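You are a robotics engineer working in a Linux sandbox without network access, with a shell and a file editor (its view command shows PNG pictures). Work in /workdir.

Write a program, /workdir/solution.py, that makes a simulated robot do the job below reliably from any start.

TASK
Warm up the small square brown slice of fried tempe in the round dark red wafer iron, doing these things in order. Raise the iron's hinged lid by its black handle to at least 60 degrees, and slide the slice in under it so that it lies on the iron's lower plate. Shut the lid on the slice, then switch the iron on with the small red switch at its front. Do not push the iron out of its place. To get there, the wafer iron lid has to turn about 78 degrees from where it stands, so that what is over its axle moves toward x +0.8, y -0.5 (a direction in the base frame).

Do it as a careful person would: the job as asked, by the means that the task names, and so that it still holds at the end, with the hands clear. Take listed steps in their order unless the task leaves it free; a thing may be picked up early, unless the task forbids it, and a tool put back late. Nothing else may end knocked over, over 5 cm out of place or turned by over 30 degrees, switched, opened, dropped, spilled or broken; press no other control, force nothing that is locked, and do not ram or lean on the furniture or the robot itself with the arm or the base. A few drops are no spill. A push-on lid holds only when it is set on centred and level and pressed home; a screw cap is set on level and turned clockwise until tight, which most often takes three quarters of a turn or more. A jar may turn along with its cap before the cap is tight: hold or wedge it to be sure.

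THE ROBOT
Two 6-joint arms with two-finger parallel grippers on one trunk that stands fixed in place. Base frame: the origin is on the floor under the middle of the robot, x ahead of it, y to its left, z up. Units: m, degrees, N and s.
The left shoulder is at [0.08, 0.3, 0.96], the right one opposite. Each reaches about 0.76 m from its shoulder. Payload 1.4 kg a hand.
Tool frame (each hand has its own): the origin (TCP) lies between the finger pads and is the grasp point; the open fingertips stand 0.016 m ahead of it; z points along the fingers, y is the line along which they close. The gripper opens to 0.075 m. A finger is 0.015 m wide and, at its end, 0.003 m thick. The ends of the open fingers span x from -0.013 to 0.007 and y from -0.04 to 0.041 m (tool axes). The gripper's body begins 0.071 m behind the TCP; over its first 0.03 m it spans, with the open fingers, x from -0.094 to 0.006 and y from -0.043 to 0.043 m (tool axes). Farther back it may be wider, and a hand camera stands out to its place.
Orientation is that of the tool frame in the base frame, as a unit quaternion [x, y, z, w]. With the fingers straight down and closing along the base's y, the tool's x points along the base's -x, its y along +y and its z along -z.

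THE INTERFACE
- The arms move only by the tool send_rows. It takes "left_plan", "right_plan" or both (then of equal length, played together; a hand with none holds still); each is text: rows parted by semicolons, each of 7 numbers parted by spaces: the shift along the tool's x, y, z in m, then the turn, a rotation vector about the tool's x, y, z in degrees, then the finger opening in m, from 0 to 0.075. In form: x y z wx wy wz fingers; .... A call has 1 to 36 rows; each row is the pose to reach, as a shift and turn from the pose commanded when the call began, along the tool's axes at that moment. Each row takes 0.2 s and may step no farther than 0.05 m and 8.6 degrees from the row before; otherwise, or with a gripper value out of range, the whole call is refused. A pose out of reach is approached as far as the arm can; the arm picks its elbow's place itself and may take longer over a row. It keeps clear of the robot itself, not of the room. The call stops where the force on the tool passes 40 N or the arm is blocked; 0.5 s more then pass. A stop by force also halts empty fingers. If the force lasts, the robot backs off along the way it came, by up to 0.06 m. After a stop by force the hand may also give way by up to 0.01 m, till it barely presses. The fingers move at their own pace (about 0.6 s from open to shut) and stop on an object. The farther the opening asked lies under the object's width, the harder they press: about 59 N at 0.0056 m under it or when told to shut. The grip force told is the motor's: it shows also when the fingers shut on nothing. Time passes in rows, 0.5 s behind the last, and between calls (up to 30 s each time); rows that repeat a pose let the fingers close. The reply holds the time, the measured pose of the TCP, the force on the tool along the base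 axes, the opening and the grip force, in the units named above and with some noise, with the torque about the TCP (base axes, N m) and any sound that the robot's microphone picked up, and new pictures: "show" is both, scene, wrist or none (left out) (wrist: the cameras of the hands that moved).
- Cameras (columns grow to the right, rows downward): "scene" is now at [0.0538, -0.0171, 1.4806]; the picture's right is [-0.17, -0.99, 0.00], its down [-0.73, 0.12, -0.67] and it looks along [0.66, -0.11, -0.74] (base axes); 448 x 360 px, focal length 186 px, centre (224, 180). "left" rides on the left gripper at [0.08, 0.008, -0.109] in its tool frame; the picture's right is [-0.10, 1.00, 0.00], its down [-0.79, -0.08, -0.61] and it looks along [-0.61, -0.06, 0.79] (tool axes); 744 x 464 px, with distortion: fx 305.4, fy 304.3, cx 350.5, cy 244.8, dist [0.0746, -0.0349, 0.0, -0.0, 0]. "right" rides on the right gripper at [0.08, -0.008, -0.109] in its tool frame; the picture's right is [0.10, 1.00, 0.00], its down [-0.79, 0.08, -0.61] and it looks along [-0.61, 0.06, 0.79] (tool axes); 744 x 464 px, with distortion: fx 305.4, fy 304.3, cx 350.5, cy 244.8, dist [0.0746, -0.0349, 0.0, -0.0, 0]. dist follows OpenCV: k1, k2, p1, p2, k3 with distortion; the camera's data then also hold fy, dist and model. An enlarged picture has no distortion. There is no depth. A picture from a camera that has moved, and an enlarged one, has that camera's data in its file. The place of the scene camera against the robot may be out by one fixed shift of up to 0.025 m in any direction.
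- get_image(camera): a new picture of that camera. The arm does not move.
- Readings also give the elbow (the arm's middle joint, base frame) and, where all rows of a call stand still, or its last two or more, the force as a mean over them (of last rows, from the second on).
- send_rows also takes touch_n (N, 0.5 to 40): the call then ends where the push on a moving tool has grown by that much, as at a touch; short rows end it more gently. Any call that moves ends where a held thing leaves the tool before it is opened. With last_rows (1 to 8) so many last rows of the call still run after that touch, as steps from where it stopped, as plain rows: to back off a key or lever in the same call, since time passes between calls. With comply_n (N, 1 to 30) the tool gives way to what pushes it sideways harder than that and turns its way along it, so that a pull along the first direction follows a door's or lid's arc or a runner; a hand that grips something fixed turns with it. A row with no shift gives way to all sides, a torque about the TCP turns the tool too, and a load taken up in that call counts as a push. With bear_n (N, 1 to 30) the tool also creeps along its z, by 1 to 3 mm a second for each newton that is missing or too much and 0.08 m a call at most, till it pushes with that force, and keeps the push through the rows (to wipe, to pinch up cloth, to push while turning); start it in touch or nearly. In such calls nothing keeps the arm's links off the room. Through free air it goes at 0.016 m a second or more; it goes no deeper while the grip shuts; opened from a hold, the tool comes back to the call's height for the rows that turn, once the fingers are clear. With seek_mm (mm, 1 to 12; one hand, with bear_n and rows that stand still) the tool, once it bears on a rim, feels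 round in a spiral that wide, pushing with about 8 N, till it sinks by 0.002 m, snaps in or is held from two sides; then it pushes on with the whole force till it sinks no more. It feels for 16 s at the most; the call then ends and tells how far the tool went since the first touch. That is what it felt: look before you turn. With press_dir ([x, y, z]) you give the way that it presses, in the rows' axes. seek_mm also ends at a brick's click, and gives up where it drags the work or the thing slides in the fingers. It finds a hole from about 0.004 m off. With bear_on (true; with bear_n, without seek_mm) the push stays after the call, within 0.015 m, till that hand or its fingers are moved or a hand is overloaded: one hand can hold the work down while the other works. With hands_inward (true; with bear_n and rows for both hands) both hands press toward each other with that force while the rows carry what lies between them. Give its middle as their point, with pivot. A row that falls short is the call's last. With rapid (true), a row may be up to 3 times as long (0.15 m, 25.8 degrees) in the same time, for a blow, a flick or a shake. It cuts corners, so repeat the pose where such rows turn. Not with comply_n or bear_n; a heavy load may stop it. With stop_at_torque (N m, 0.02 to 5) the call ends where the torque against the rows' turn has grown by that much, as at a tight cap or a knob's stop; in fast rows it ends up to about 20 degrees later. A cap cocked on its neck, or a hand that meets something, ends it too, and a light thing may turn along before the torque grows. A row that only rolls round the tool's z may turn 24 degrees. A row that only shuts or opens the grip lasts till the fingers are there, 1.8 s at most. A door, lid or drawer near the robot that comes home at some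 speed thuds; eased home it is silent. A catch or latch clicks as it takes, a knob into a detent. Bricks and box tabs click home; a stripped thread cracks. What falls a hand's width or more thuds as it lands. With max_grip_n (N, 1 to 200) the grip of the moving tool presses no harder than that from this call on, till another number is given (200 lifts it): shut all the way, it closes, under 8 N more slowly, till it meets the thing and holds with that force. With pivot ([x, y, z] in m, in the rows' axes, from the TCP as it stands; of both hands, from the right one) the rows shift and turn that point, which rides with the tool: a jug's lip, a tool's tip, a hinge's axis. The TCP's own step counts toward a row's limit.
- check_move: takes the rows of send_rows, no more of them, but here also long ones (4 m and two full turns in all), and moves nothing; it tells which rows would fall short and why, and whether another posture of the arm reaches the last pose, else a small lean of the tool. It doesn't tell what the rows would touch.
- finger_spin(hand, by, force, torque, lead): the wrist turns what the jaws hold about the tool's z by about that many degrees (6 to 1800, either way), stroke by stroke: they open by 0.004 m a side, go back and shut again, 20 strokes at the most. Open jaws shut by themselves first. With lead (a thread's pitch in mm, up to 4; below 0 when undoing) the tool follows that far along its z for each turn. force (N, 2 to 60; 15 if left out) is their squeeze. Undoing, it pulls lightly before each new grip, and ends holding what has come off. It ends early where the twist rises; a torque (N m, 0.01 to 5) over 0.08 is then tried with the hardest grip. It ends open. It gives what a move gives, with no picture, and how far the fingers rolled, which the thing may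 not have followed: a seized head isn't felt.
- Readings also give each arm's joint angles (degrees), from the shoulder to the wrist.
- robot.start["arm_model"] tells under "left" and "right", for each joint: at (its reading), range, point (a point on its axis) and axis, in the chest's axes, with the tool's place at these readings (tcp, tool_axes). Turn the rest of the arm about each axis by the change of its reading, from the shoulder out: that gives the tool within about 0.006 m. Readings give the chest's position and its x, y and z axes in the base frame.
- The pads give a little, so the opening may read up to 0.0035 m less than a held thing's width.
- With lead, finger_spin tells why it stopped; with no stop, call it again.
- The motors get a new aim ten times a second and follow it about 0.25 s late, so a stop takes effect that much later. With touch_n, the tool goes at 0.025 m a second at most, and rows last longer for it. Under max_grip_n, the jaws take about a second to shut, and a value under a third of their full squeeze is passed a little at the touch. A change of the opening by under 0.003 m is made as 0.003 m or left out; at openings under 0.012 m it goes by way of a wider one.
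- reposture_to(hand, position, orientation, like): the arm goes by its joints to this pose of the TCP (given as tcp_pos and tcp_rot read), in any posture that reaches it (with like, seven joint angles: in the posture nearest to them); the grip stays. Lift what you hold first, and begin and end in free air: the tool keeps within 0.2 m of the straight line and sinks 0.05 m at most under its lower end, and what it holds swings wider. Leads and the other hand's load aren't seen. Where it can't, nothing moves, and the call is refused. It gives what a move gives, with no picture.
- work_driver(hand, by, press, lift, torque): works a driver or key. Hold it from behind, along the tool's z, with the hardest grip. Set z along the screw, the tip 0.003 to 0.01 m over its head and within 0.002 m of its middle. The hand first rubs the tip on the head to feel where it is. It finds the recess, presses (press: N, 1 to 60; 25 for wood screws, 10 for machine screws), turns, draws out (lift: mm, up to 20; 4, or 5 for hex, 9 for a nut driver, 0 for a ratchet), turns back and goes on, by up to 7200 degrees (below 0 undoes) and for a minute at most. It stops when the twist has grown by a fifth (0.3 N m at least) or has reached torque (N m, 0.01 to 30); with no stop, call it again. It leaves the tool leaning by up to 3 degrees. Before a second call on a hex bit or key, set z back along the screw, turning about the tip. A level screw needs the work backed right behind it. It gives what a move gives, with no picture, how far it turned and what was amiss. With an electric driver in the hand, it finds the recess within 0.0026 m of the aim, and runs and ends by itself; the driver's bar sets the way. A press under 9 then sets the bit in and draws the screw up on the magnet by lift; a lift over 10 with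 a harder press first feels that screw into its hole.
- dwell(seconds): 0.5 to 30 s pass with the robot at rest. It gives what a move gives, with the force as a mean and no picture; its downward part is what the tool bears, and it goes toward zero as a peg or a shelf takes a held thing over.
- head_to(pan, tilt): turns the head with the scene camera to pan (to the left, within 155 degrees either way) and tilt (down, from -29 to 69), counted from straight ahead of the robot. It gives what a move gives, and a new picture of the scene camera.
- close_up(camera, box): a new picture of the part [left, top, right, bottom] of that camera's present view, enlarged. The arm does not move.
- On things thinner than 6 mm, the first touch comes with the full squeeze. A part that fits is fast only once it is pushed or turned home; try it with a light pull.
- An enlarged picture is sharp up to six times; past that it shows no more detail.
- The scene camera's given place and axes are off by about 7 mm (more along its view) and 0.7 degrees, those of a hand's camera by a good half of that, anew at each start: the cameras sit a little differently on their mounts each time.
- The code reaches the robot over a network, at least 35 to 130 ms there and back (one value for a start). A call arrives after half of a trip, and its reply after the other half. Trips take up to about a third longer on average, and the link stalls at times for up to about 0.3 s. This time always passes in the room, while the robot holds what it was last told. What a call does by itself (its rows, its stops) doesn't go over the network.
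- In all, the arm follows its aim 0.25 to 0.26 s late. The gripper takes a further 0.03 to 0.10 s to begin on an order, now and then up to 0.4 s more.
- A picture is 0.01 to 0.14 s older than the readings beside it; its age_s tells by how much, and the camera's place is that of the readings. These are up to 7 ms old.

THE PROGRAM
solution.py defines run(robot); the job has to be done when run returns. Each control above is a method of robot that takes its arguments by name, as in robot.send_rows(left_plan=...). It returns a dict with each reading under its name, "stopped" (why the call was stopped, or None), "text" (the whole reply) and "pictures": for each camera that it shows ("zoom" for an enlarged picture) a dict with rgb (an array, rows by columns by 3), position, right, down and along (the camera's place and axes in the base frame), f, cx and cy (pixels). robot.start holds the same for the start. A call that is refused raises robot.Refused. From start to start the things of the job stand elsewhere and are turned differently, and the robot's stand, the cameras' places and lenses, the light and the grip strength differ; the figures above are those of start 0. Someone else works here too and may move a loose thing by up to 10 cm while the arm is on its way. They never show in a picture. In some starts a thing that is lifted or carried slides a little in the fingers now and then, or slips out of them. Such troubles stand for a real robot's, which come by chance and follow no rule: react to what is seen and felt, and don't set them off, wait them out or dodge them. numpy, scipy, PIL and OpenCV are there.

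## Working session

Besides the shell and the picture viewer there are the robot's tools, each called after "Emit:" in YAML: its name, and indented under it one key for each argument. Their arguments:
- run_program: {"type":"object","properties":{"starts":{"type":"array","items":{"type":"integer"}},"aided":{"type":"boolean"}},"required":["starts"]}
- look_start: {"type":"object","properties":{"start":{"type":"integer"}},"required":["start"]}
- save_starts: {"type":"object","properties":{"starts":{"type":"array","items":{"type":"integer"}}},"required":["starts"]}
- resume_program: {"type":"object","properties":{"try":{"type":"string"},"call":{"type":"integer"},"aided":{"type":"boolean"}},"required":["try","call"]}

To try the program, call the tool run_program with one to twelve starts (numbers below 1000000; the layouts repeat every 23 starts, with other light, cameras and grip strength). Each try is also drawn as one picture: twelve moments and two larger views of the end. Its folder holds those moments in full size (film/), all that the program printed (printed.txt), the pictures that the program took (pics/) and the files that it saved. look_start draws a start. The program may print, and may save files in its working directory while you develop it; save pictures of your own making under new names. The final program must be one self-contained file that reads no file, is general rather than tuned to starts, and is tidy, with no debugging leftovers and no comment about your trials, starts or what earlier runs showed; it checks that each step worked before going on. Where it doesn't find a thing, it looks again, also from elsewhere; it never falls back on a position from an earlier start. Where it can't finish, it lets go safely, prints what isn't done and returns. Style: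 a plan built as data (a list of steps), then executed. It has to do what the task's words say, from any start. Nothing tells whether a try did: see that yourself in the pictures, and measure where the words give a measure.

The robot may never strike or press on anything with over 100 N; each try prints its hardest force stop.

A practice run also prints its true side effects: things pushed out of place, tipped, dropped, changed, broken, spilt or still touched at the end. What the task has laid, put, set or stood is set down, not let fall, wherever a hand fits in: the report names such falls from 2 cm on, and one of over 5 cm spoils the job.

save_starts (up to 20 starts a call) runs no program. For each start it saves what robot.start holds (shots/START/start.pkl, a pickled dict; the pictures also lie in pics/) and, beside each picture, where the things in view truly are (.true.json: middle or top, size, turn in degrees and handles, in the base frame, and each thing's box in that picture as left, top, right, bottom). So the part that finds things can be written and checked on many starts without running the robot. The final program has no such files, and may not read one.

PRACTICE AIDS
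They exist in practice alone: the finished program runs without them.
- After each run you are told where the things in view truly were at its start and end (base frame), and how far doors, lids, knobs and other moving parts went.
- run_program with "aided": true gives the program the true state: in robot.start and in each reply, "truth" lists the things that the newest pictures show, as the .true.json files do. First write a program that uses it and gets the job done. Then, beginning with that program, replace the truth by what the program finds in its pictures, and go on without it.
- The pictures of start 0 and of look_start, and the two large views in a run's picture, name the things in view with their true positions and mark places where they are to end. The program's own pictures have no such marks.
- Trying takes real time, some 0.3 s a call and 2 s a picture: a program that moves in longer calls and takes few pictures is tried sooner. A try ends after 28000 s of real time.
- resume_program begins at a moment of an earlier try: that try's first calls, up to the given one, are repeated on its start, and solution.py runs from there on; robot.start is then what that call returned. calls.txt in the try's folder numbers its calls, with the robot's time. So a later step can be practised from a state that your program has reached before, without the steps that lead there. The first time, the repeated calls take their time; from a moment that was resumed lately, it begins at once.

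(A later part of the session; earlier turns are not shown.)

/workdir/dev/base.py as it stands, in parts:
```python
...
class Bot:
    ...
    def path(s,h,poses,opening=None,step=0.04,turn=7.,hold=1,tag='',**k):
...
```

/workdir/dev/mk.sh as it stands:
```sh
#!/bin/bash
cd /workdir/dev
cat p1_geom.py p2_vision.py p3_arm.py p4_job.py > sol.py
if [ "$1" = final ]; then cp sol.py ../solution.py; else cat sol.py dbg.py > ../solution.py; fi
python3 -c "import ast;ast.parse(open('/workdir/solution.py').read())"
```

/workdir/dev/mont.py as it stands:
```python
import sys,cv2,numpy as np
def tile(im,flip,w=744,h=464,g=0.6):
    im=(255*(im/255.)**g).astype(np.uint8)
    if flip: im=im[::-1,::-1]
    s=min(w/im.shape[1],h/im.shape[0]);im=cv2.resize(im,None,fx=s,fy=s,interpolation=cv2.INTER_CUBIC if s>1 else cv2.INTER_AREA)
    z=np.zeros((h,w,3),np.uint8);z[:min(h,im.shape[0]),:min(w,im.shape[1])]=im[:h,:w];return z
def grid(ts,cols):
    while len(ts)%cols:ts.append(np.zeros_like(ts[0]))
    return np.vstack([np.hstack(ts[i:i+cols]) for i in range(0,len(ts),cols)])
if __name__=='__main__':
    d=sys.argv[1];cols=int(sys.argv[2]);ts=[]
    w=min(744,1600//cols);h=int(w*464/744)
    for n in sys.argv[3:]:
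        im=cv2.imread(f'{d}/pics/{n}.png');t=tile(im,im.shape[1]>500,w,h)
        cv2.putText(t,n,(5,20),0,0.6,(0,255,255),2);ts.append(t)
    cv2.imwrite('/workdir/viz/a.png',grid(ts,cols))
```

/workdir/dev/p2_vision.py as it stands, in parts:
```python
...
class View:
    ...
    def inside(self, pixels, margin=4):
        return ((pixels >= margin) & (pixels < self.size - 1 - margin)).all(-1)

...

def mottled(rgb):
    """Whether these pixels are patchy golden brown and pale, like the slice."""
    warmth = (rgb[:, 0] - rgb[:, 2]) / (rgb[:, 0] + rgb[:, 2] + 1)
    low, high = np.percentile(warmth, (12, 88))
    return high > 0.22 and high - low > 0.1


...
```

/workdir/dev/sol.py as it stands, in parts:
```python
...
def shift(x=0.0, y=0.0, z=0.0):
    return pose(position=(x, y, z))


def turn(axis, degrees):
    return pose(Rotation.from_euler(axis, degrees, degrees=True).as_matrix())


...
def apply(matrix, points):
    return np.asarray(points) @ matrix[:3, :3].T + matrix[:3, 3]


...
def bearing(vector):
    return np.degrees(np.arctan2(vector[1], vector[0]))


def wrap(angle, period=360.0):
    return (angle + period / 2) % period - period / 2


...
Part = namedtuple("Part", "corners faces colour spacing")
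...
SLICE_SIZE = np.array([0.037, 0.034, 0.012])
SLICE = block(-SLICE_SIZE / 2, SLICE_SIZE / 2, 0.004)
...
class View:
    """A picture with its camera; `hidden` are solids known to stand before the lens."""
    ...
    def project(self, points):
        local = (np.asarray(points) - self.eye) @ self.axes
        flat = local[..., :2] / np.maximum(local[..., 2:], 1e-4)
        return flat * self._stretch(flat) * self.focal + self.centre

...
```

```bash
cd /workdir; sed -n '/> pick_slice/,/#50/p' runs/011_start0/printed.txt | sed 's/left_mean force.*right_mean force: \[[^]]*\]//' | cut -c1-200; ls runs/011_start0/pics | grep png | tr '\n' ' '
```

```text
> pick_slice
#15 t36.9 l n9 [0.4606, 0.1101, 1.0134] F [-2.5, 0.2, -2.0] o 0.075 0.0 q [24 10 93 36 83 -9]    |lid 77.0 sw -12.0 sl [0.524, 0.061, 0.874]
    iron@15 share 0.80 n 203 lid 76.0 tcp [-199.4  185.9  135.2] moved [ 6.1  2.5 14.5] true-read rot [ 3.7  4.1 -1.5] pos [  3.5   6.9 -10.2]
    iron@15 share 0.80 n 203 lid 76.0 tcp [-199.5  185.6  135. ] moved [36.6 45.7 14.1] true-read rot [ 3.6  4.  -1.4] pos [  3.3   6.8 -10.4]
    iron@15 share 0.81 n 207 lid 76.0 tcp [-199.3  186.2  135.4] moved [-35.5 -38.1  15.1] true-read rot [ 3.7  4.1 -1.5] pos [  3.7   7.1 -10. ]
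    slice@16 [-113.4  173.7    6. ] -> (array([-116.8,  171.5,    6.1]), 136, 0.17) err [1.9 0.2 0.1] yaw -1
> pick_pose
#17 t41.1 l n10 [0.4795, 0.0375, 0.9602] F [-2.1, 3.3, -0.7] o 0.0651 0.1 q [ 40  26  85  34 125  47]    |lid 77.0 sw -12.0 sl [0.461, 0.107, 0.874]
    iron@17 share 0.81 n 123 lid 75.9 tcp [-148.2  140.7   76.9] moved [2.6 5.8 0.4] true-read rot [ 3.4  4.3 -2. ] pos [  3.1  13.7 -15.3]
    slice@18 [-198.6  171.9    6.1] -> (array([-200.2,  171.3,    3.7]), 136, 0.29) err [-3.6 -4.5 -2.3] yaw -1
#19 t43.6 l n6 [0.4396, 0.0862, 0.9133] F [4.2, -3.4, -0.3] o 0.0651 0.1 q [ 38  16 110  20 124  45]    |lid 77.0 sw -12.0 sl [0.461, 0.107, 0.874]
    iron@19 share 0.63 n 84 lid 75.8 tcp [-216.4  157.5   35.4] moved [-2.1  1.  -0.4] true-read rot [ 3.9  5.3 -2.1] pos [-5.2 16.1 -9.9]
    slice@20 [-195.8  182.5    3.7] -> None 
    slice@21 [-200.2  171.3    3.7] -> None 
#22 t46.0 l n6 [0.4525, 0.0862, 0.903] F [-0.7, -1.0, 1.4] o 0.0651 0.0 q [ 37  18 110  16 124  44]    |lid 77.0 sw -12.0 sl [0.461, 0.107, 0.874]
    slice@23 [-198.4  183.     3.7] -> None 
    slice@24 [-200.2  171.3    3.7] -> None 
#25 t50.4 l n6 [0.4529, 0.0862, 0.9016] F [-0.2, -1.1, 1.4] o 0.0297 5.9 q [ 37  18 110  15 124  44]    |lid 77.0 sw -12.0 sl [0.464, 0.098, 0.874]
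#26 t52.0 l n5 [0.45, 0.089, 0.9197] F [-1.1, -0.5, -2.4] o 0.0297 5.9 q [ 37  17 107  22 124  44]    |lid 77.0 sw -12.0 sl [0.461, 0.101, 0.892]
> place_slice
#27 t53.5 l n4 [0.4506, 0.0888, 0.9928] F [-2.6, 3.1, -4.0] o 0.0297 5.7 q [ 37  14  94  38 124  44]   |lid 77.0 sw -12.0 sl [0.461, 0.1, 0.965]
> place_pose
#28 t56.3 l n11 [0.5074, -0.1234, 1.0221] F [-6.2, 7.7, -3.9] o 0.0297 6.1 q [44 43 51 32 90  0]    |lid 77.0 sw -12.0 sl [0.522, -0.118, 0.988]
    iron@28 share 0.78 n 130 lid 75.8 tcp [-33.4  22.6 130.3] moved [ 4.6 11.7  4.4] true-read rot [ 3.7  2.3 -1.7] pos [  7.7  13.3 -23.8]
> place_pose
#29 t58.4 l n6 [0.5216, -0.1539, 0.9913] F [-5.0, 6.5, -3.0] o 0.0297 5.7 q [44 56 33 38 89  0]    |lid 77.0 sw -12.0 sl [0.528, -0.148, 0.957]
    iron@29 share 0.84 n 126 lid 75.8 tcp [-11.9   0.5 100.1] moved [-4.2 -4.4  3. ] true-read rot [ 3.6  2.3 -1.6] pos [ -0.4  13.5 -23.2]
#30 t60.5 l n6 [0.5261, -0.1592, 0.9653] F [2.7, -1.5, 1.7] o 0.0297 6.0 q [44 56 39 32 89  0]    |lid 77.0 sw -12.0 sl [0.534, -0.154, 0.931]
    iron@30 share 0.79 n 81 lid 75.5 tcp [-3.4 -1.2 74. ] moved [ 3.6 -0.4  0.3] true-read rot [ 3.8  2.3 -1.8] pos [  1.3  12.8 -23.3]
#31 t62.6 l n3 [0.5256, -0.1591, 0.9651] F [-3.8, 3.1, -0.9] o 0.0497 0.1 q [44 56 39 32 89  0]    |lid 77.0 sw -12.0 sl [0.534, -0.154, 0.931]
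#32 t65.2 l n10 [0.4794, -0.1115, 1.0378] F [2.7, -4.2, 1.8] o 0.0497 0.0 q [44 36 56 35 89  0]    |lid 77.0 sw -12.0 sl [0.534, -0.154, 0.931]
    iron@32 share 0.86 n 185 lid 75.4 tcp [-63.9  15.  145.8] moved [-1.   2.  -5.5] true-read rot [ 3.9  2.4 -1.7] pos [  5.9  11.5 -24. ]
    slice@33 [ 7.7 -2.5 63. ] -> (array([ 4.9, -3.4, 61.4]), 76, 0.2) err [-1.4  0.6 -1.6] yaw -1
#34 t67.6 l n6 [0.4067, 0.0308, 1.0361] F [3.7, -2.3, 2.7] o 0.0497 0.0 q [ 36   0 106  20  86  -1]   |lid 77.0 sw -12.0 sl [0.534, -0.154, 0.931]
#35 t70.0 l n9 [0.391, 0.3009, 1.0577] F [3.2, -0.2, 0.8] o 0.0497 0.0 q [ -8 -18 113  39  69 -19]   |lid 77.0 sw -12.0 sl [0.534, -0.154, 0.931]
> shut_lid
#36 t73.8 r n6 [0.5826, -0.196, 1.1841] F [0.3, 0.1, 0.2] o 0.0161 6.1 q [ -5  19  82 -13  26  -9]    |lid 77.0 sw -12.0 sl [0.534, -0.154, 0.931]
#37 t79.5 r n25 [0.4145, -0.0862, 0.9882] F [1.5, -0.1, 1.3] o 0.0198 8.7 q [ 28  -4 154 -49  68 -84]   |lid 8.9 sw -12.0 sl [0.534, -0.154, 0.931]
#38 t80.5 r n2 [0.4145, -0.0862, 0.9882] F [1.5, 0.4, 0.7] o 0.0198 8.6 q [ 28  -4 154 -49  68 -84]    |lid 8.9 sw -12.0 sl [0.534, -0.154, 0.931]
    iron@38 share 0.71 n 80 lid 9.5 tcp [-132.3  -11.7  126.7] moved [ 1.9 -4.   1.8] true-read rot [-2.1 -0.4 -2.8] pos [-1.1  0.8  6.5]
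#39 t82.6 r n4 [0.4108, -0.083, 0.9603] F [-0.8, -2.8, 0.2] o 0.0207 8.1 q [ 30   4 158 -61  72 -90]   |lid 2.5 sw -12.0 sl [0.534, -0.154, 0.931]
#40 t83.6 r n2 [0.4108, -0.083, 0.9603] F [-0.3, -2.6, 0.3] o 0.0207 8.9 q [ 30   4 158 -61  72 -90]    |lid 2.5 sw -12.0 sl [0.534, -0.154, 0.931]
    iron@40 share 0.80 n 80 lid 2.6 tcp [-138.4   -9.7   95.9] moved [-2.   1.9 -2.8] true-read rot [-1.1 -1.1 -1.3] pos [-1.4  2.6  3.6]
#41 t85.3 r n2 [0.4105, -0.0831, 0.9543] F [-1.2, -2.0, 1.6] o 0.0219 8.2 q [ 32   5 158 -60  75 -91]   |lid 1.2 sw -12.0 sl [0.534, -0.154, 0.931]
#42 t86.4 r n2 [0.4105, -0.0831, 0.9543] F [-1.3, -2.2, 0.3] o 0.0219 8.2 q [ 32   5 158 -60  75 -91]    |lid 1.2 sw -12.0 sl [0.534, -0.154, 0.931]
    iron@42 share 0.78 n 72 lid 1.2 tcp [-138.6   -9.9   89.8] moved [-0.2  0.  -0.1] true-read rot [-0.9 -1.  -1.2] pos [-1.5  2.6  3.5]
#43 t88.0 r n3 [0.4106, -0.0831, 0.9545] F [0.7, -2.2, 0.2] o 0.0499 0.2 q [ 32   5 158 -60  75 -92]    |lid 0.1 sw -12.0 sl [0.534, -0.154, 0.93]
#44 t89.5 r n4 [0.3648, -0.1171, 0.9692] F [4.0, 3.6, -1.4] o 0.0499 0.1 q [ 30 -15 168 -51  74 -92]   |lid 0.1 sw -12.0 sl [0.534, -0.154, 0.93]
#45 t94.3 r n21 [0.3591, -0.3001, 1.0577] F [-1.1, 1.0, -2.9] o 0.0747 0.1 q [  0 -24 114  44  90   0]   |lid 0.1 sw -12.0 sl [0.534, -0.154, 0.93]
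> measure_lid
    iron@46 share 0.97 n 283 lid -0.4 tcp [ 0.2 -0.1  0. ] moved [ 0.2 -0.1  0. ] true-read rot [ 0.3  0.8 -0.7] pos [ -7.2   6.5 -21.6]
> switch_on
#47 t98.3 l n15 [0.3472, -0.0234, 1.0043] F [-2.5, 5.9, -0.9] o 0.0 17.8 q [ 63  -1 137 -24 114 -78]   |lid 0.1 sw -12.0 sl [0.534, -0.154, 0.93]
#48 t99.7 l n4 [0.3629, -0.038, 0.9608] F [-0.3, -1.1, 1.9] o 0.0 17.6 q [ 62  11 138 -37 114 -79]    |lid 0.1 sw -12.0 sl [0.534, -0.154, 0.93]
    iron@48 share 0.81 n 204 lid -0.3 tcp [-188.9   14.1   72.7] moved [ 16.6 -10.1  -5.9] true-read rot [ 5.9  2.8 -2. ] pos [ 16.9   5.  -20.1]
    iron@48 share 0.81 n 204 lid -0.3 tcp [-188.9   14.    72.7] moved [12.5  4.6 -7.9] true-read rot [ 5.9  2.8 -1.9] pos [ 16.8   4.9 -20.1]
    iron@48 share 0.82 n 207 lid -0.3 tcp [-188.9   14.1   72.8] moved [ 21.1 -24.1  -4.1] true-read rot [ 5.9  2.9 -2. ] pos [ 17.   5. -20.]
#49 t101.8 l n4 [0.3767, -0.0411, 0.9365] F [-1.1, 0.7, 2.2] o 0.0 18.1 q [ 60  18 138 -46 112 -79]    |lid 0.1 sw -12.0 sl [0.534, -0.154, 0.93]
    iron@49 share 0.76 n 216 lid -0.4 tcp [-176.    18.4   48.8] moved [ 1.8 -1.7  1.2] true-read rot [ 6.7  3.  -2.1] pos [ 16.3   4.7 -19.7]
#50 t103.7 l n5 [0.3899, -0.0443, 0.9277] F [-3.1, 2.5, 1.4] o 0.0 18.0 q [ 58  21 136 -48 110 -80]    |lid 0.1 sw -12.0 sl [0.534, -0.154, 0.93]
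000_left.png 000_right.png 000_scene.png 001_zoom.png 002_zoom.png 004_left.png 007_right.png 008_right.png 011_right.png 019_zoom.png 020_left.png 022_zoom.png 023_left.png 024_zoom.png 025_left.png 027_zoom.png 028_zoom.png 029_left.png 030_zoom.png 031_zoom.png 034_left.png 036_left.png 038_left.png 039_left.png 042_left.png 043_zoom.png 050_right.png 052_right.png 055_right.png 060_zoom.png 062_left.png 064_left.png 065_left.png 066_left.png 068_left.png 069_left.png 070_left.png 071_left.png 074_zoom.png 
```

View /workdir/runs/011_start0/film.png

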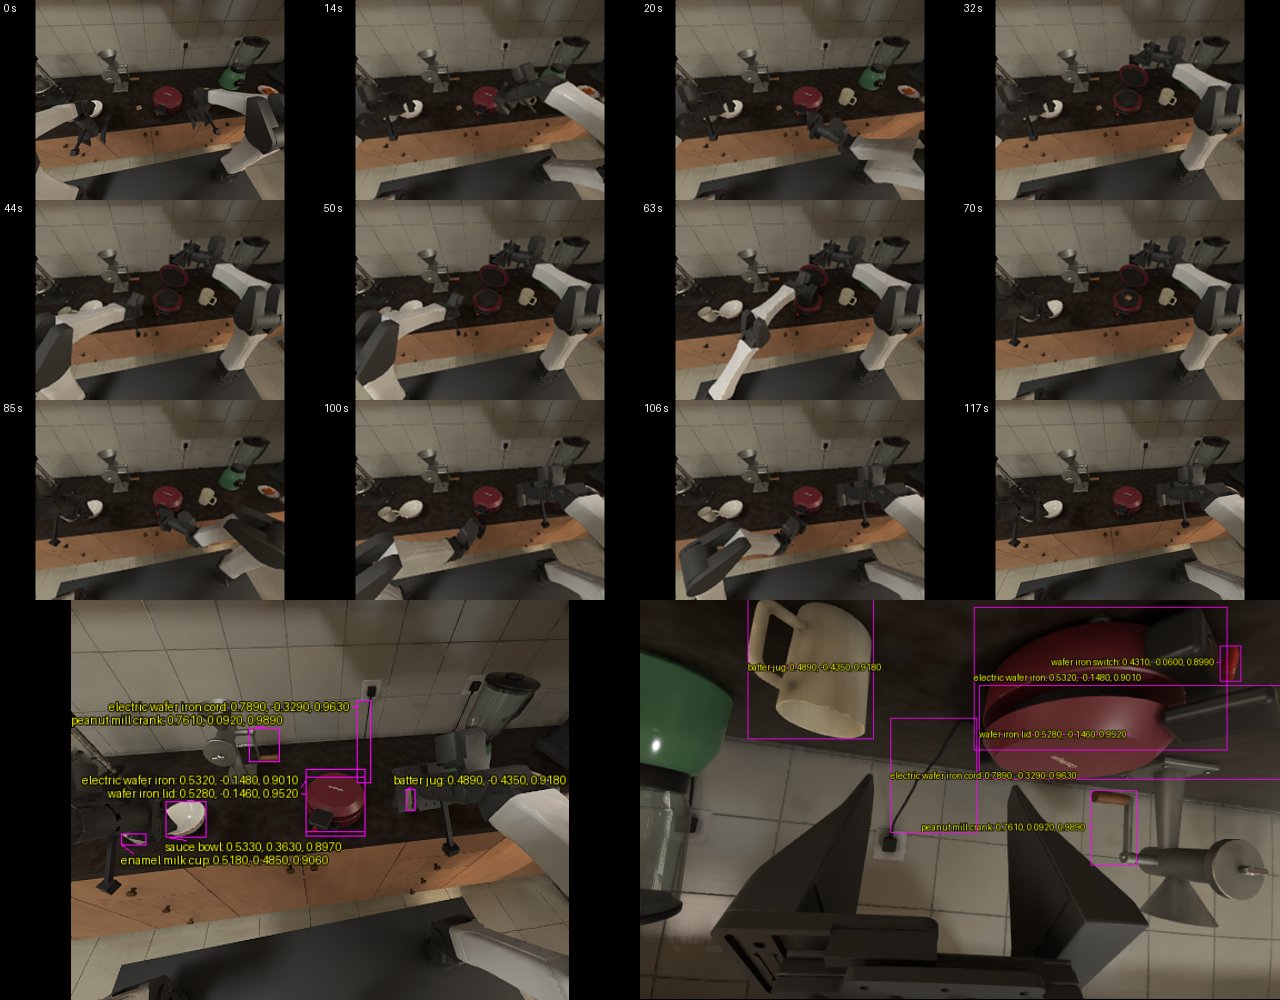

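```bash
cd /workdir; python3 dev/mont.py runs/011_start0 3 020_left 023_left 024_zoom 025_left 027_zoom 029_left 030_zoom 034_left 036_left 038_left 039_left 042_left
```

```text
(no output)
```

View /workdir/viz/a.png

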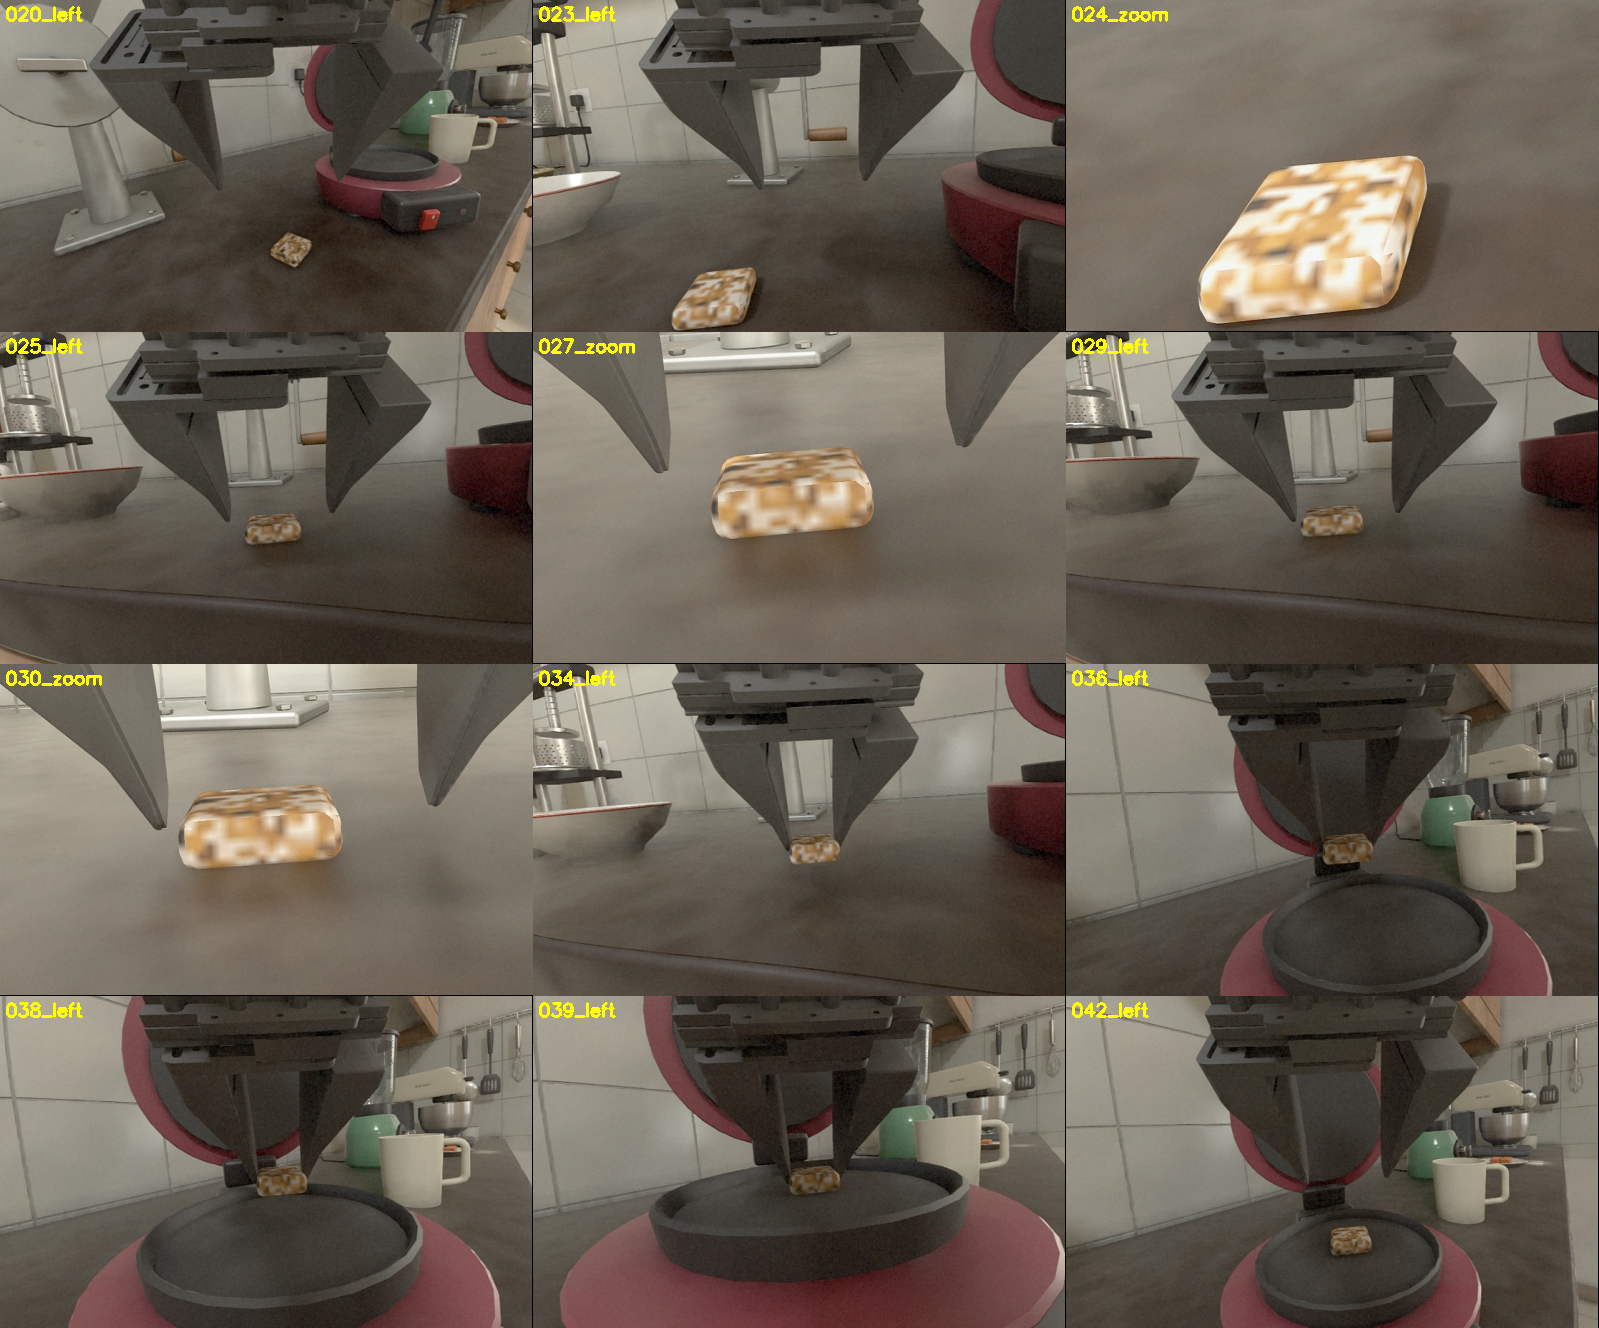

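```bash
cd /workdir; python3 dev/mont.py runs/011_start0 3 062_left 064_left 065_left 066_left 068_left 069_left 070_left 071_left 074_zoom; python3 - <<'E'
import sys;sys.path.insert(0,'/workdir/dev')
import pickle
class U(pickle.Unpickler):
    def find_class(s,m,n):
        if n in('Part','Sighting'):
            import sol;return getattr(sol,n)
        return super().find_class(m,n)
try:
    L,F=U(open('/workdir/runs/011_start0/log.pkl','rb')).load()
    for n,name,k,r in L:
        if n in(50,52,53,54,55):print(n,[ (t['name'],t.get('centre'),t.get('yaw'),t.get('pivot')) for t in r.get('truth',[]) if 'iron' in t['name'] and 'cord' not in t['name'] and 'plug' not in t['name']],r.get('heard'))
    print(L[52][3]['text'])
except Exception as e:print('ERR',e)
E
```

```text
50 [('wafer iron lid', [0.528, -0.146, 0.952], None, [0.625, -0.208, 0.942]), ('wafer iron switch', [0.43, -0.06, 0.897], None, [0.433, -0.061, 0.898]), ('electric wafer iron', [0.532, -0.148, 0.901], -123.0, None)] None
52 [('wafer iron lid', [0.528, -0.146, 0.952], None, [0.625, -0.208, 0.942]), ('wafer iron switch', [0.43, -0.06, 0.898], None, [0.433, -0.061, 0.898]), ('electric wafer iron', [0.532, -0.148, 0.901], -123.0, None)] None
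53 [('wafer iron lid', [0.528, -0.146, 0.952], None, [0.625, -0.208, 0.942]), ('wafer iron switch', [0.43, -0.06, 0.899], None, [0.433, -0.061, 0.898]), ('electric wafer iron', [0.532, -0.148, 0.901], -123.0, None)] click
54 [('wafer iron lid', [0.528, -0.146, 0.952], None, [0.625, -0.208, 0.942]), ('wafer iron switch', [0.431, -0.06, 0.899], None, [0.433, -0.061, 0.898]), ('electric wafer iron', [0.532, -0.148, 0.901], -123.0, None)] None
55 [('wafer iron lid', [0.528, -0.146, 0.952], None, [0.625, -0.208, 0.942]), ('wafer iron switch', [0.431, -0.06, 0.899], None, [0.433, -0.061, 0.898]), ('electric wafer iron', [0.532, -0.148, 0.901], -123.0, None)] None
t: 108.6
left_tcp_pos: [0.4036, -0.0523, 0.9343]
left_tcp_rot: [0.7, 0.388, 0.249, 0.545]
left_ft_force: [-4.3, 5.3, 3.1]
left_mean force: [-6.75, 6.54, 4.12]
left_wrist_torque: [0.09, -0.02, 0.09]
left_opening: 0.0
left_gripper_force: 17.2
left_joint angles: [57.0, 22.6, 0.0, 132.5, -47.8, 109.7, -79.5]
left_elbow: [0.1261, 0.1981, 1.2041]
right_tcp_pos: [0.3591, -0.3001, 1.0577]
right_tcp_rot: [0.0, 0.924, -0.001, 0.383]
right_ft_force: [-1.4, 1.3, -2.6]
right_mean force: [-1.61, 0.84, -2.12]
right_wrist_torque: [-0.05, -0.03, -0.04]
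right_opening: 0.0747
right_gripper_force: 0.0
right_joint angles: [0.1, -23.5, 0.0, 114.3, 44.2, 90.2, 0.0]
right_elbow: [-0.0249, -0.2999, 1.202]
left joints allow a turn about the tool's z of: [30.0, -200.0]
chest position: [0.0, -0.0, 0.9601]
chest axes: [[1.0, 0.0, 0.0], [0.0, 1.0, 0.0], [0.0, 0.0, 1.0]]
head pan, tilt: [-9.7, 47.8]
heard: click
```

View /workdir/viz/a.png

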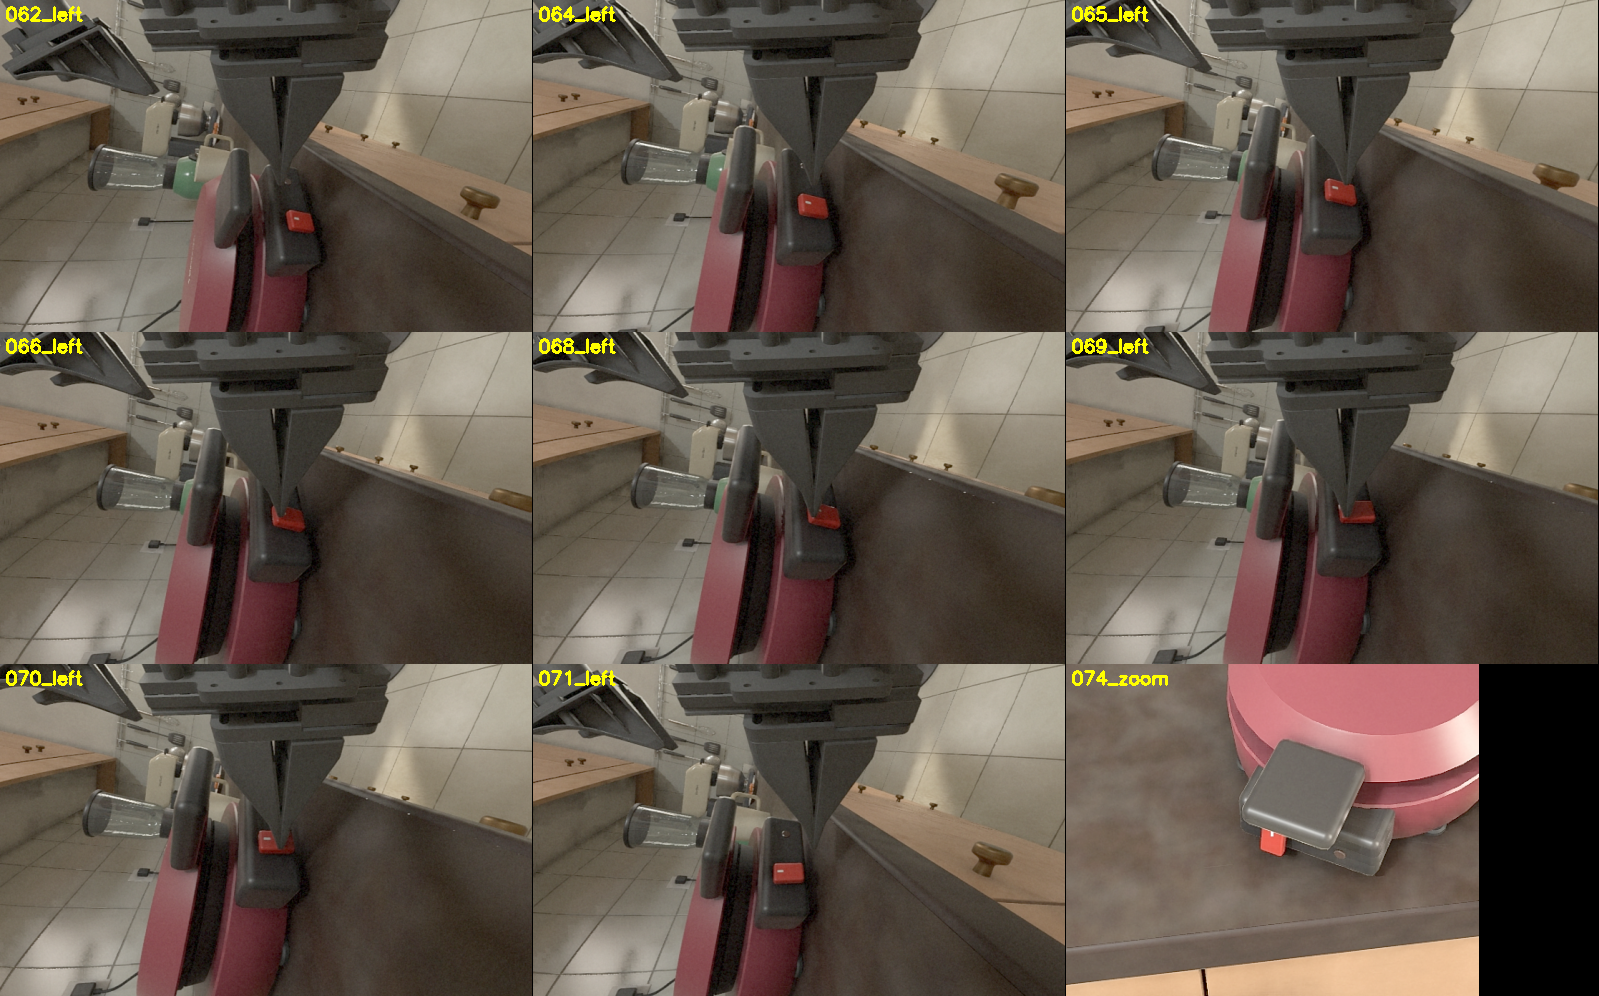

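```bash
cd /workdir/dev; cat > logs.py <<'E'
import pickle,sys,importlib
import sol
from sol import *
class U(pickle.Unpickler):
    def find_class(s,m,n):
        if n in('Part','Sighting'): return getattr(sol,n)
        return super().find_class(m,n)
def load(d): return U(open(d+'/log.pkl','rb')).load()
def mkview(src):
    p,a,k=src;a=list(a)
    if len(a)>1:a[1]=[Part(*x) for x in a[1]]
    return View(p,*a,**k)
def true_frame(st):
    l=st['wafer iron lid'];p=np.array(l['pivot']);c=np.array(st['electric wafer iron']['centre'])
    return shift(p[0],p[1],0.868)@turn('z',bearing(p-c))@shift(-0.112)
E
cat > t2.py <<'E'
from logs import *
import glob,mont
ts=[]
for d in sorted(glob.glob('../runs/007*'))+['../runs/011_start0']:
    L,F=load(d)
    for name,n,src,a,k,r,st in F:
        if name!='fit_slice':continue
        v=mkview(src);fr,mid=a[:2]
        c=v.project(apply(fr,mid));rad=0.025*v.focal[0]/norm(apply(fr,mid)-v.eye)
        rr,cc=np.indices(v.light.shape);away=np.hypot(cc-c[0],rr-c[1])/rad
        R,G,B=np.moveaxis(v.rgb,-1,0);w=(R-B)/(R+B+10)
        i=away<0.45;o=(away>1.1)&(away<1.8)
        f=lambda x,m,p:np.percentile(x[m],p).round(2)
        print(d[8:],n,'rad %.0f'%rad,'in G',f(G,i,[10,50,90]).astype(int),'w',f(w,i,[10,50,90]),'R-B',f(R-B,i,[50,90]).astype(int),'| out G',f(G,o,[10,50,90]).astype(int),'w',f(w,o,[10,50,90]),'R-B',f(R-B,o,[50,95]).astype(int))
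        if '007' in d: ts.append(cv2.resize(cv2.getRectSubPix(src[0]['rgb'][...,::-1].copy(),(int(rad*4),int(rad*4)),tuple(c)),(200,200),interpolation=cv2.INTER_NEAREST))
cv2.imwrite('../viz/a.png',mont.grid(ts,6))
E
python3 t2.py
```

```text
007_start0 2 rad 22 in G [133 179 228] w [0.11 0.28 0.46] R-B [ 95 136] | out G [46 52 59] w [0.16 0.18 0.22] R-B [21 24]
007_start1 2 rad 22 in G [123 160 206] w [0.11 0.24 0.41] R-B [ 78 112] | out G [32 42 49] w [0.13 0.16 0.19] R-B [15 18]
007_start10 2 rad 23 in G [ 74 103 142] w [0.18 0.31 0.45] R-B [64 80] | out G [27 31 35] w [0.16 0.18 0.22] R-B [13 17]
007_start11 2 rad 22 in G [130 176 227] w [0.12 0.26 0.44] R-B [ 89 127] | out G [44 50 58] w [0.15 0.17 0.21] R-B [20 23]
007_start2 2 rad 22 in G [111 146 190] w [0.18 0.29 0.44] R-B [ 87 111] | out G [33 40 49] w [0.17 0.19 0.24] R-B [17 21]
007_start3 2 rad 23 in G [132 176 224] w [0.1  0.24 0.41] R-B [ 84 119] | out G [34 42 52] w [0.14 0.17 0.22] R-B [16 20]
007_start4 2 rad 22 in G [ 69  94 128] w [0.24 0.37 0.51] R-B [75 86] | out G [20 26 30] w [0.24 0.26 0.33] R-B [17 19]
007_start5 2 rad 23 in G [151 195 237] w [0.06 0.2  0.37] R-B [ 75 117] | out G [46 53 60] w [0.1  0.13 0.17] R-B [15 19]
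007_start6 2 rad 23 in G [126 168 216] w [0.14 0.27 0.43] R-B [ 88 117] | out G [41 47 54] w [0.15 0.17 0.21] R-B [18 21]
007_start7 2 rad 23 in G [128 175 223] w [0.1  0.23 0.42] R-B [ 79 115] | out G [42 48 55] w [0.12 0.15 0.18] R-B [16 19]
007_start8 2 rad 22 in G [137 184 237] w [0.07 0.23 0.41] R-B [ 83 122] | out G [42 51 57] w [0.12 0.14 0.17] R-B [16 20]
007_start9 2 rad 23 in G [127 174 224] w [0.09 0.22 0.4 ] R-B [ 79 112] | out G [32 44 55] w [0.1  0.13 0.17] R-B [13 18]
011_start0 2 rad 22 in G [133 179 228] w [0.11 0.28 0.46] R-B [ 95 136] | out G [46 52 59] w [0.16 0.18 0.22] R-B [21 24]
011_start0 16 rad 130 in G [ 86 127 194] w [0.18 0.35 0.53] R-B [ 91 118] | out G [30 42 54] w [0.17 0.2  0.27] R-B [19 22]
011_start0 18 rad 132 in G [132 174 238] w [0.04 0.31 0.5 ] R-B [ 99 143] | out G [40 65 77] w [0.13 0.15 0.23] R-B [20 67]
011_start0 20 rad 129 in G [ 68 114 161] w [0.19 0.35 0.51] R-B [ 79 109] | out G [ 51  71 109] w [0.11 0.13 0.17] R-B [21 26]
011_start0 21 rad 130 in G [ 40 104 158] w [0.19 0.34 0.5 ] R-B [ 71 106] | out G [ 51  67 105] w [0.11 0.14 0.17] R-B [20 25]
011_start0 23 rad 129 in G [ 69 122 172] w [0.18 0.34 0.5 ] R-B [ 81 114] | out G [ 59  73 161] w [0.07 0.13 0.17] R-B [22 29]
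011_start0 24 rad 129 in G [ 49 114 171] w [0.18 0.34 0.5 ] R-B [ 76 113] | out G [ 55  68 153] w [0.08 0.13 0.17] R-B [21 29]
011_start0 33 rad 130 in G [ 64  93 146] w [0.2  0.41 0.54] R-B [ 79 100] | out G [28 43 55] w [0.1  0.13 0.15] R-B [11 16]
```

View /workdir/viz/a.png

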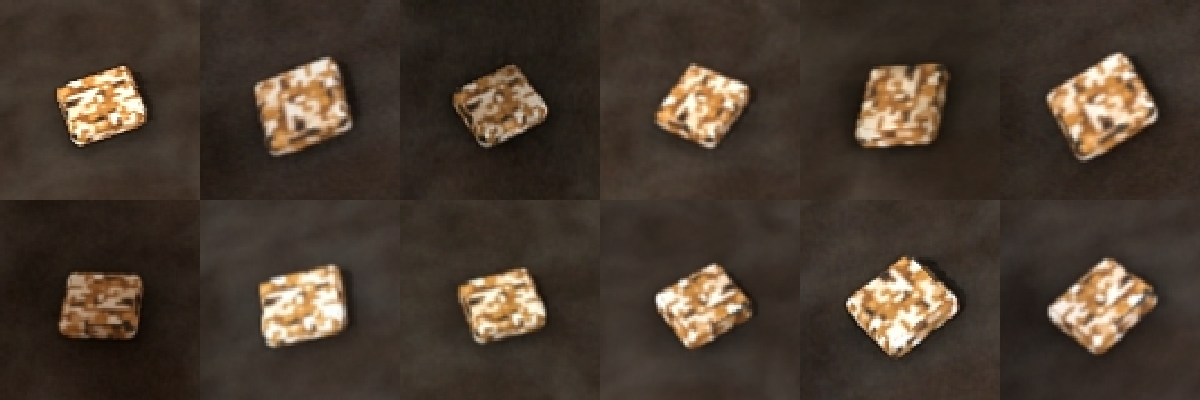

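```bash
cd /workdir/dev; python3 - <<'E'
s=open('p2_vision.py').read()
i=s.index("def mottled(rgb):")
s=s[:i]+'''def golden(rgb):
    """How golden each pixel is; grey, white and the iron's red count for little."""
    return np.maximum(np.minimum(rgb[..., 0] - rgb[..., 2], 3 * (rgb[..., 1] - rgb[..., 2])), 0)


def mottled(rgb):
    """Whether these pixels are patchy golden brown and pale, like the slice."""
    warmth = (rgb[:, 0] - rgb[:, 2]) / (rgb[:, 0] + rgb[:, 2] + 1)
    low, high = np.percentile(warmth, (12, 88))
    return high > 0.22 and high - low > 0.1


def spot_slices(view, frame, level, cell=0.002, span=0.5):
    """Middles (iron frame) of slice-like patches that lie on the plane `level`."""
    axis = np.arange(-span, span, cell)
    points = np.stack([*np.meshgrid(axis, axis), np.full((len(axis),) * 2, level + SLICE_SIZE[2] / 2)], -1)
    pixels = view.project(apply(frame, points)).astype(np.float32)
    plan = cv2.remap(view.rgb, pixels[..., 0], pixels[..., 1], cv2.INTER_LINEAR, borderMode=cv2.BORDER_REPLICATE)
    gold = golden(plan)
    mask = (gold > 1.7 * cv2.medianBlur(gold.astype(np.uint8), 45) + 12) & view.inside(pixels, 0)
    mask = cv2.morphologyEx(mask.astype(np.uint8), cv2.MORPH_CLOSE, np.ones((3, 3)))
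    mask = cv2.morphologyEx(mask, cv2.MORPH_OPEN, np.ones((5, 5)))
    count, labels, stats, _ = cv2.connectedComponentsWithStats(mask)
    sizes = stats[:, cv2.CC_STAT_AREA] * cell ** 2 / (SLICE_SIZE[0] * SLICE_SIZE[1])
    return [points[labels == index].mean(0) for index in range(1, count)
            if 0.35 < sizes[index] < 4 and mottled(plan[labels == index])]


def slice_pixels(view, centre, radius):
    """The pixels of the golden patch near `centre`, which is about `radius` in size, or None."""
    rows, columns = np.indices(view.light.shape)
    away = np.hypot(columns - centre[0], rows - centre[1]) / radius
    gold, ring = golden(view.rgb), (away > 1.1) & (away < 1.8)
    if (away < 0.6).sum() < 20:
        return None
    ground, top = np.median(gold[ring]), np.percentile(gold[away < 1.1], 92)
    mask = ((gold > ground + 0.35 * (top - ground)) & (away < 2)).astype(np.uint8)
    mask = cv2.morphologyEx(mask, cv2.MORPH_OPEN, np.ones((3, 3)))
    reach = np.ones((2 * int(radius / 14) + 1,) * 2)
    count, labels = cv2.connectedComponents(cv2.dilate(mask, reach))
    if count < 2 or top < 1.5 * ground + 15:
        return None
    near = labels == np.bincount(labels[labels > 0], (2.2 - away)[labels > 0]).argmax()
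    green = view.rgb[..., 1]
    pale = green > max((np.median(green[ring]) + np.percentile(green[near], 85)) / 2, np.percentile(green[ring], 90))
    patch = near & ((mask > 0) | pale)
    pixels = np.argwhere(patch)[:, ::-1]
    return pixels if len(pixels) > 30 and view.inside(pixels, 1).all() and mottled(view.rgb[patch]) else None


Lying = namedtuple("Lying", "middle yaw misfit")


def fit_slice(view, frame, middle, doubt):
    """How the slice lies (iron frame), from its outline near `middle`; None if it is not there.

    `doubt` tells how far `middle` may be off, sideways and in height.
    """
    radius = 0.025 * view.focal[0] / norm(apply(frame, middle) - view.eye)
    pixels = slice_pixels(view, view.project(apply(frame, middle)), radius)
    if pixels is None:
        return None
    angle = np.linspace(0, 2 * np.pi, 48, endpoint=False)
    ways = np.array([np.cos(angle), np.sin(angle)])
    extent = (pixels @ ways).max(0)

    def cost(x):
        corners = apply(frame @ shift(*x[:3]) @ turn("z", x[3]), SLICE)
        millimetres = ((view.project(corners) @ ways).max(0) - extent) / radius * 25
        return np.r_[millimetres, 2 * (x[:3] - middle) / (doubt[0], doubt[0], doubt[1])]

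    fit = min((least_squares(cost, np.r_[middle, yaw], x_scale=(0.005, 0.005, 0.005, 10), loss="soft_l1", max_nfev=30)
               for yaw in range(0, 180, 45)), key=lambda result: result.cost)
    misfit = np.sqrt(np.mean(fit.fun[:-3] ** 2))
    return Lying(fit.x[:3], fit.x[3], misfit) if misfit < 2.5 else None
'''
open('p2_vision.py','w').write(s)
E
./mk.sh
cat > t2.py <<'E'
from logs import *
import glob,mont
np.set_printoptions(precision=1,suppress=True,linewidth=200)
ts=[]
for d in sorted(glob.glob('../runs/007*'))+['../runs/011_start0']:
    L,F=load(d)
    for name,n,src,a,k,r,st in F:
        if name=='spot_slices':
            v=mkview(src);fr=a[0];T=true_frame(st);tm=apply(inv(T),st['fried tempe slice']['centre'])
            sp=spot_slices(v,*a,**k);print(d[8:],n,'spots',[((x-tm)*1000).round() for x in sp],end=' ')
            for x in sp:
                r=fit_slice(v,fr,x,(0.03,0.003))
                print('->',r and ((r[0]-tm)*1000,round(wrap(r[1]+bearing(T[:,0])-st['fried tempe slice']['yaw'],180)),round(float(r[2]),2)),end='')
            print()
        if name=='fit_slice' and '011' in d and n>3:
            v=mkview(src);T=true_frame(st);tm=apply(inv(T),st['fried tempe slice']['centre'])
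            r=fit_slice(v,a[0],a[1],(0.006,0.004));print('   zoom',n,a[1]*1000,r and (r[0]*1000,(r[0]-tm)*1000,round(wrap(r[1]+bearing(T[:,0])-st['fried tempe slice']['yaw'],180)),round(float(r[2]),2)))
E
python3 t2.py
```

```text
007_start0 2 spots [array([ 1.,  2., -0.])] -> (array([ 1.6,  1.8, -0.9]), -1, 0.48)
007_start1 2 spots [array([ 1.,  2., -0.]), array([267., 234.,  -0.])] -> (array([  7.7,   8.8, -11.1]), -1, 0.9)-> None
007_start10 2 spots [array([ 221., -125.,   -0.]), array([ 0.,  0., -0.])] -> None-> (array([ 1. ,  1. , -1.2]), 0, 0.51)
007_start11 2 spots [array([-1.,  0., -0.])] -> (array([ 1. ,  0.7, -2.6]), 0, 0.7)
007_start2 2 spots [array([ 1.,  1., -0.])] -> (array([ 2.8,  2.9, -3.1]), 5, 0.8)
007_start3 2 spots [array([ 1.,  1., -0.]), array([282., 238.,  -0.])] -> (array([ 6.3,  6.4, -9.4]), 1, 1.03)-> None
007_start4 2 spots [array([ 223., -122.,   -0.]), array([ 2.,  2., -0.])] -> None-> (array([ 1.8,  2.1, -0.5]), 1, 0.34)
007_start5 2 spots [array([ 2.,  2., -0.]), array([277., 239.,  -0.])] -> (array([ 1.6,  1.2, -0.7]), -1, 0.58)-> None
007_start6 2 spots [array([ 0.,  1., -0.])] -> (array([ 0.4,  1.3, -0.9]), -1, 0.45)
007_start7 2 spots [array([-2., -3., -0.])] -> (array([-1. , -1. , -1.7]), -1, 1.04)
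007_start8 2 spots [array([ 2.,  3., -0.])] -> (array([ 3.8,  4.9, -4.4]), 1, 0.91)
007_start9 2 spots [array([ 1., -0., -0.]), array([279., 232.,  -0.])] -> (array([ 4.2,  2.4, -4.9]), -1, 1.3)-> None
011_start0 2 spots [array([ 1.,  2., -0.])] -> (array([ 1.6,  1.8, -0.9]), -1, 0.48)
011_start0 15 spots [array([ 4.,  1., -0.])] -> (array([ 3.2,  0.6, -0.5]), -2, 0.45)
   zoom 16 [-113.4  173.7    6. ] (array([-116. ,  171.4,    5.4]), array([ 2.7,  0.1, -0.6]), -1, 0.16)
011_start0 17 spots [array([-4., -6.,  0.])] -> (array([-3.2, -3.5, -3. ]), -1, 0.29)
   zoom 18 [-198.6  171.9    6.1] (array([-200.1,  171.3,    3.6]), array([-3.5, -4.5, -2.4]), -1, 0.19)
011_start0 19 spots [array([ 5., 12., -2.])] -> (array([-6.3,  1. ,  3.7]), 1, 0.32)
   zoom 20 [-195.8  182.5    3.7] (array([-203.6,  176. ,    9.9]), array([-7. ,  0.2,  3.9]), 0, 0.2)
   zoom 21 [-200.2  171.3    3.7] (array([-204. ,  175.6,   10.2]), array([-7.4, -0.2,  4.2]), 0, 0.16)
011_start0 22 spots [array([ 0., 11., -2.])] -> (array([-5.7,  3. ,  1.4]), 0, 0.28)
   zoom 23 [-198.4  183.     3.7] (array([-204.3,  176.9,    8.2]), array([-7.7,  1.1,  2.2]), 0, 0.21)
   zoom 24 [-200.2  171.3    3.7] (array([-204.5,  176.6,    8.4]), array([-7.9,  0.8,  2.4]), 0, 0.2)
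011_start0 32 spots [array([-2.,  0., -0.])] -> (array([ 3.3, -1.2, -3.2]), 0, 0.45)
   zoom 33 [ 7.7 -2.5 63. ] (array([ 5.3, -3.6, 61.2]), array([-0.9,  0.4, -1.8]), -1, 0.12)
```

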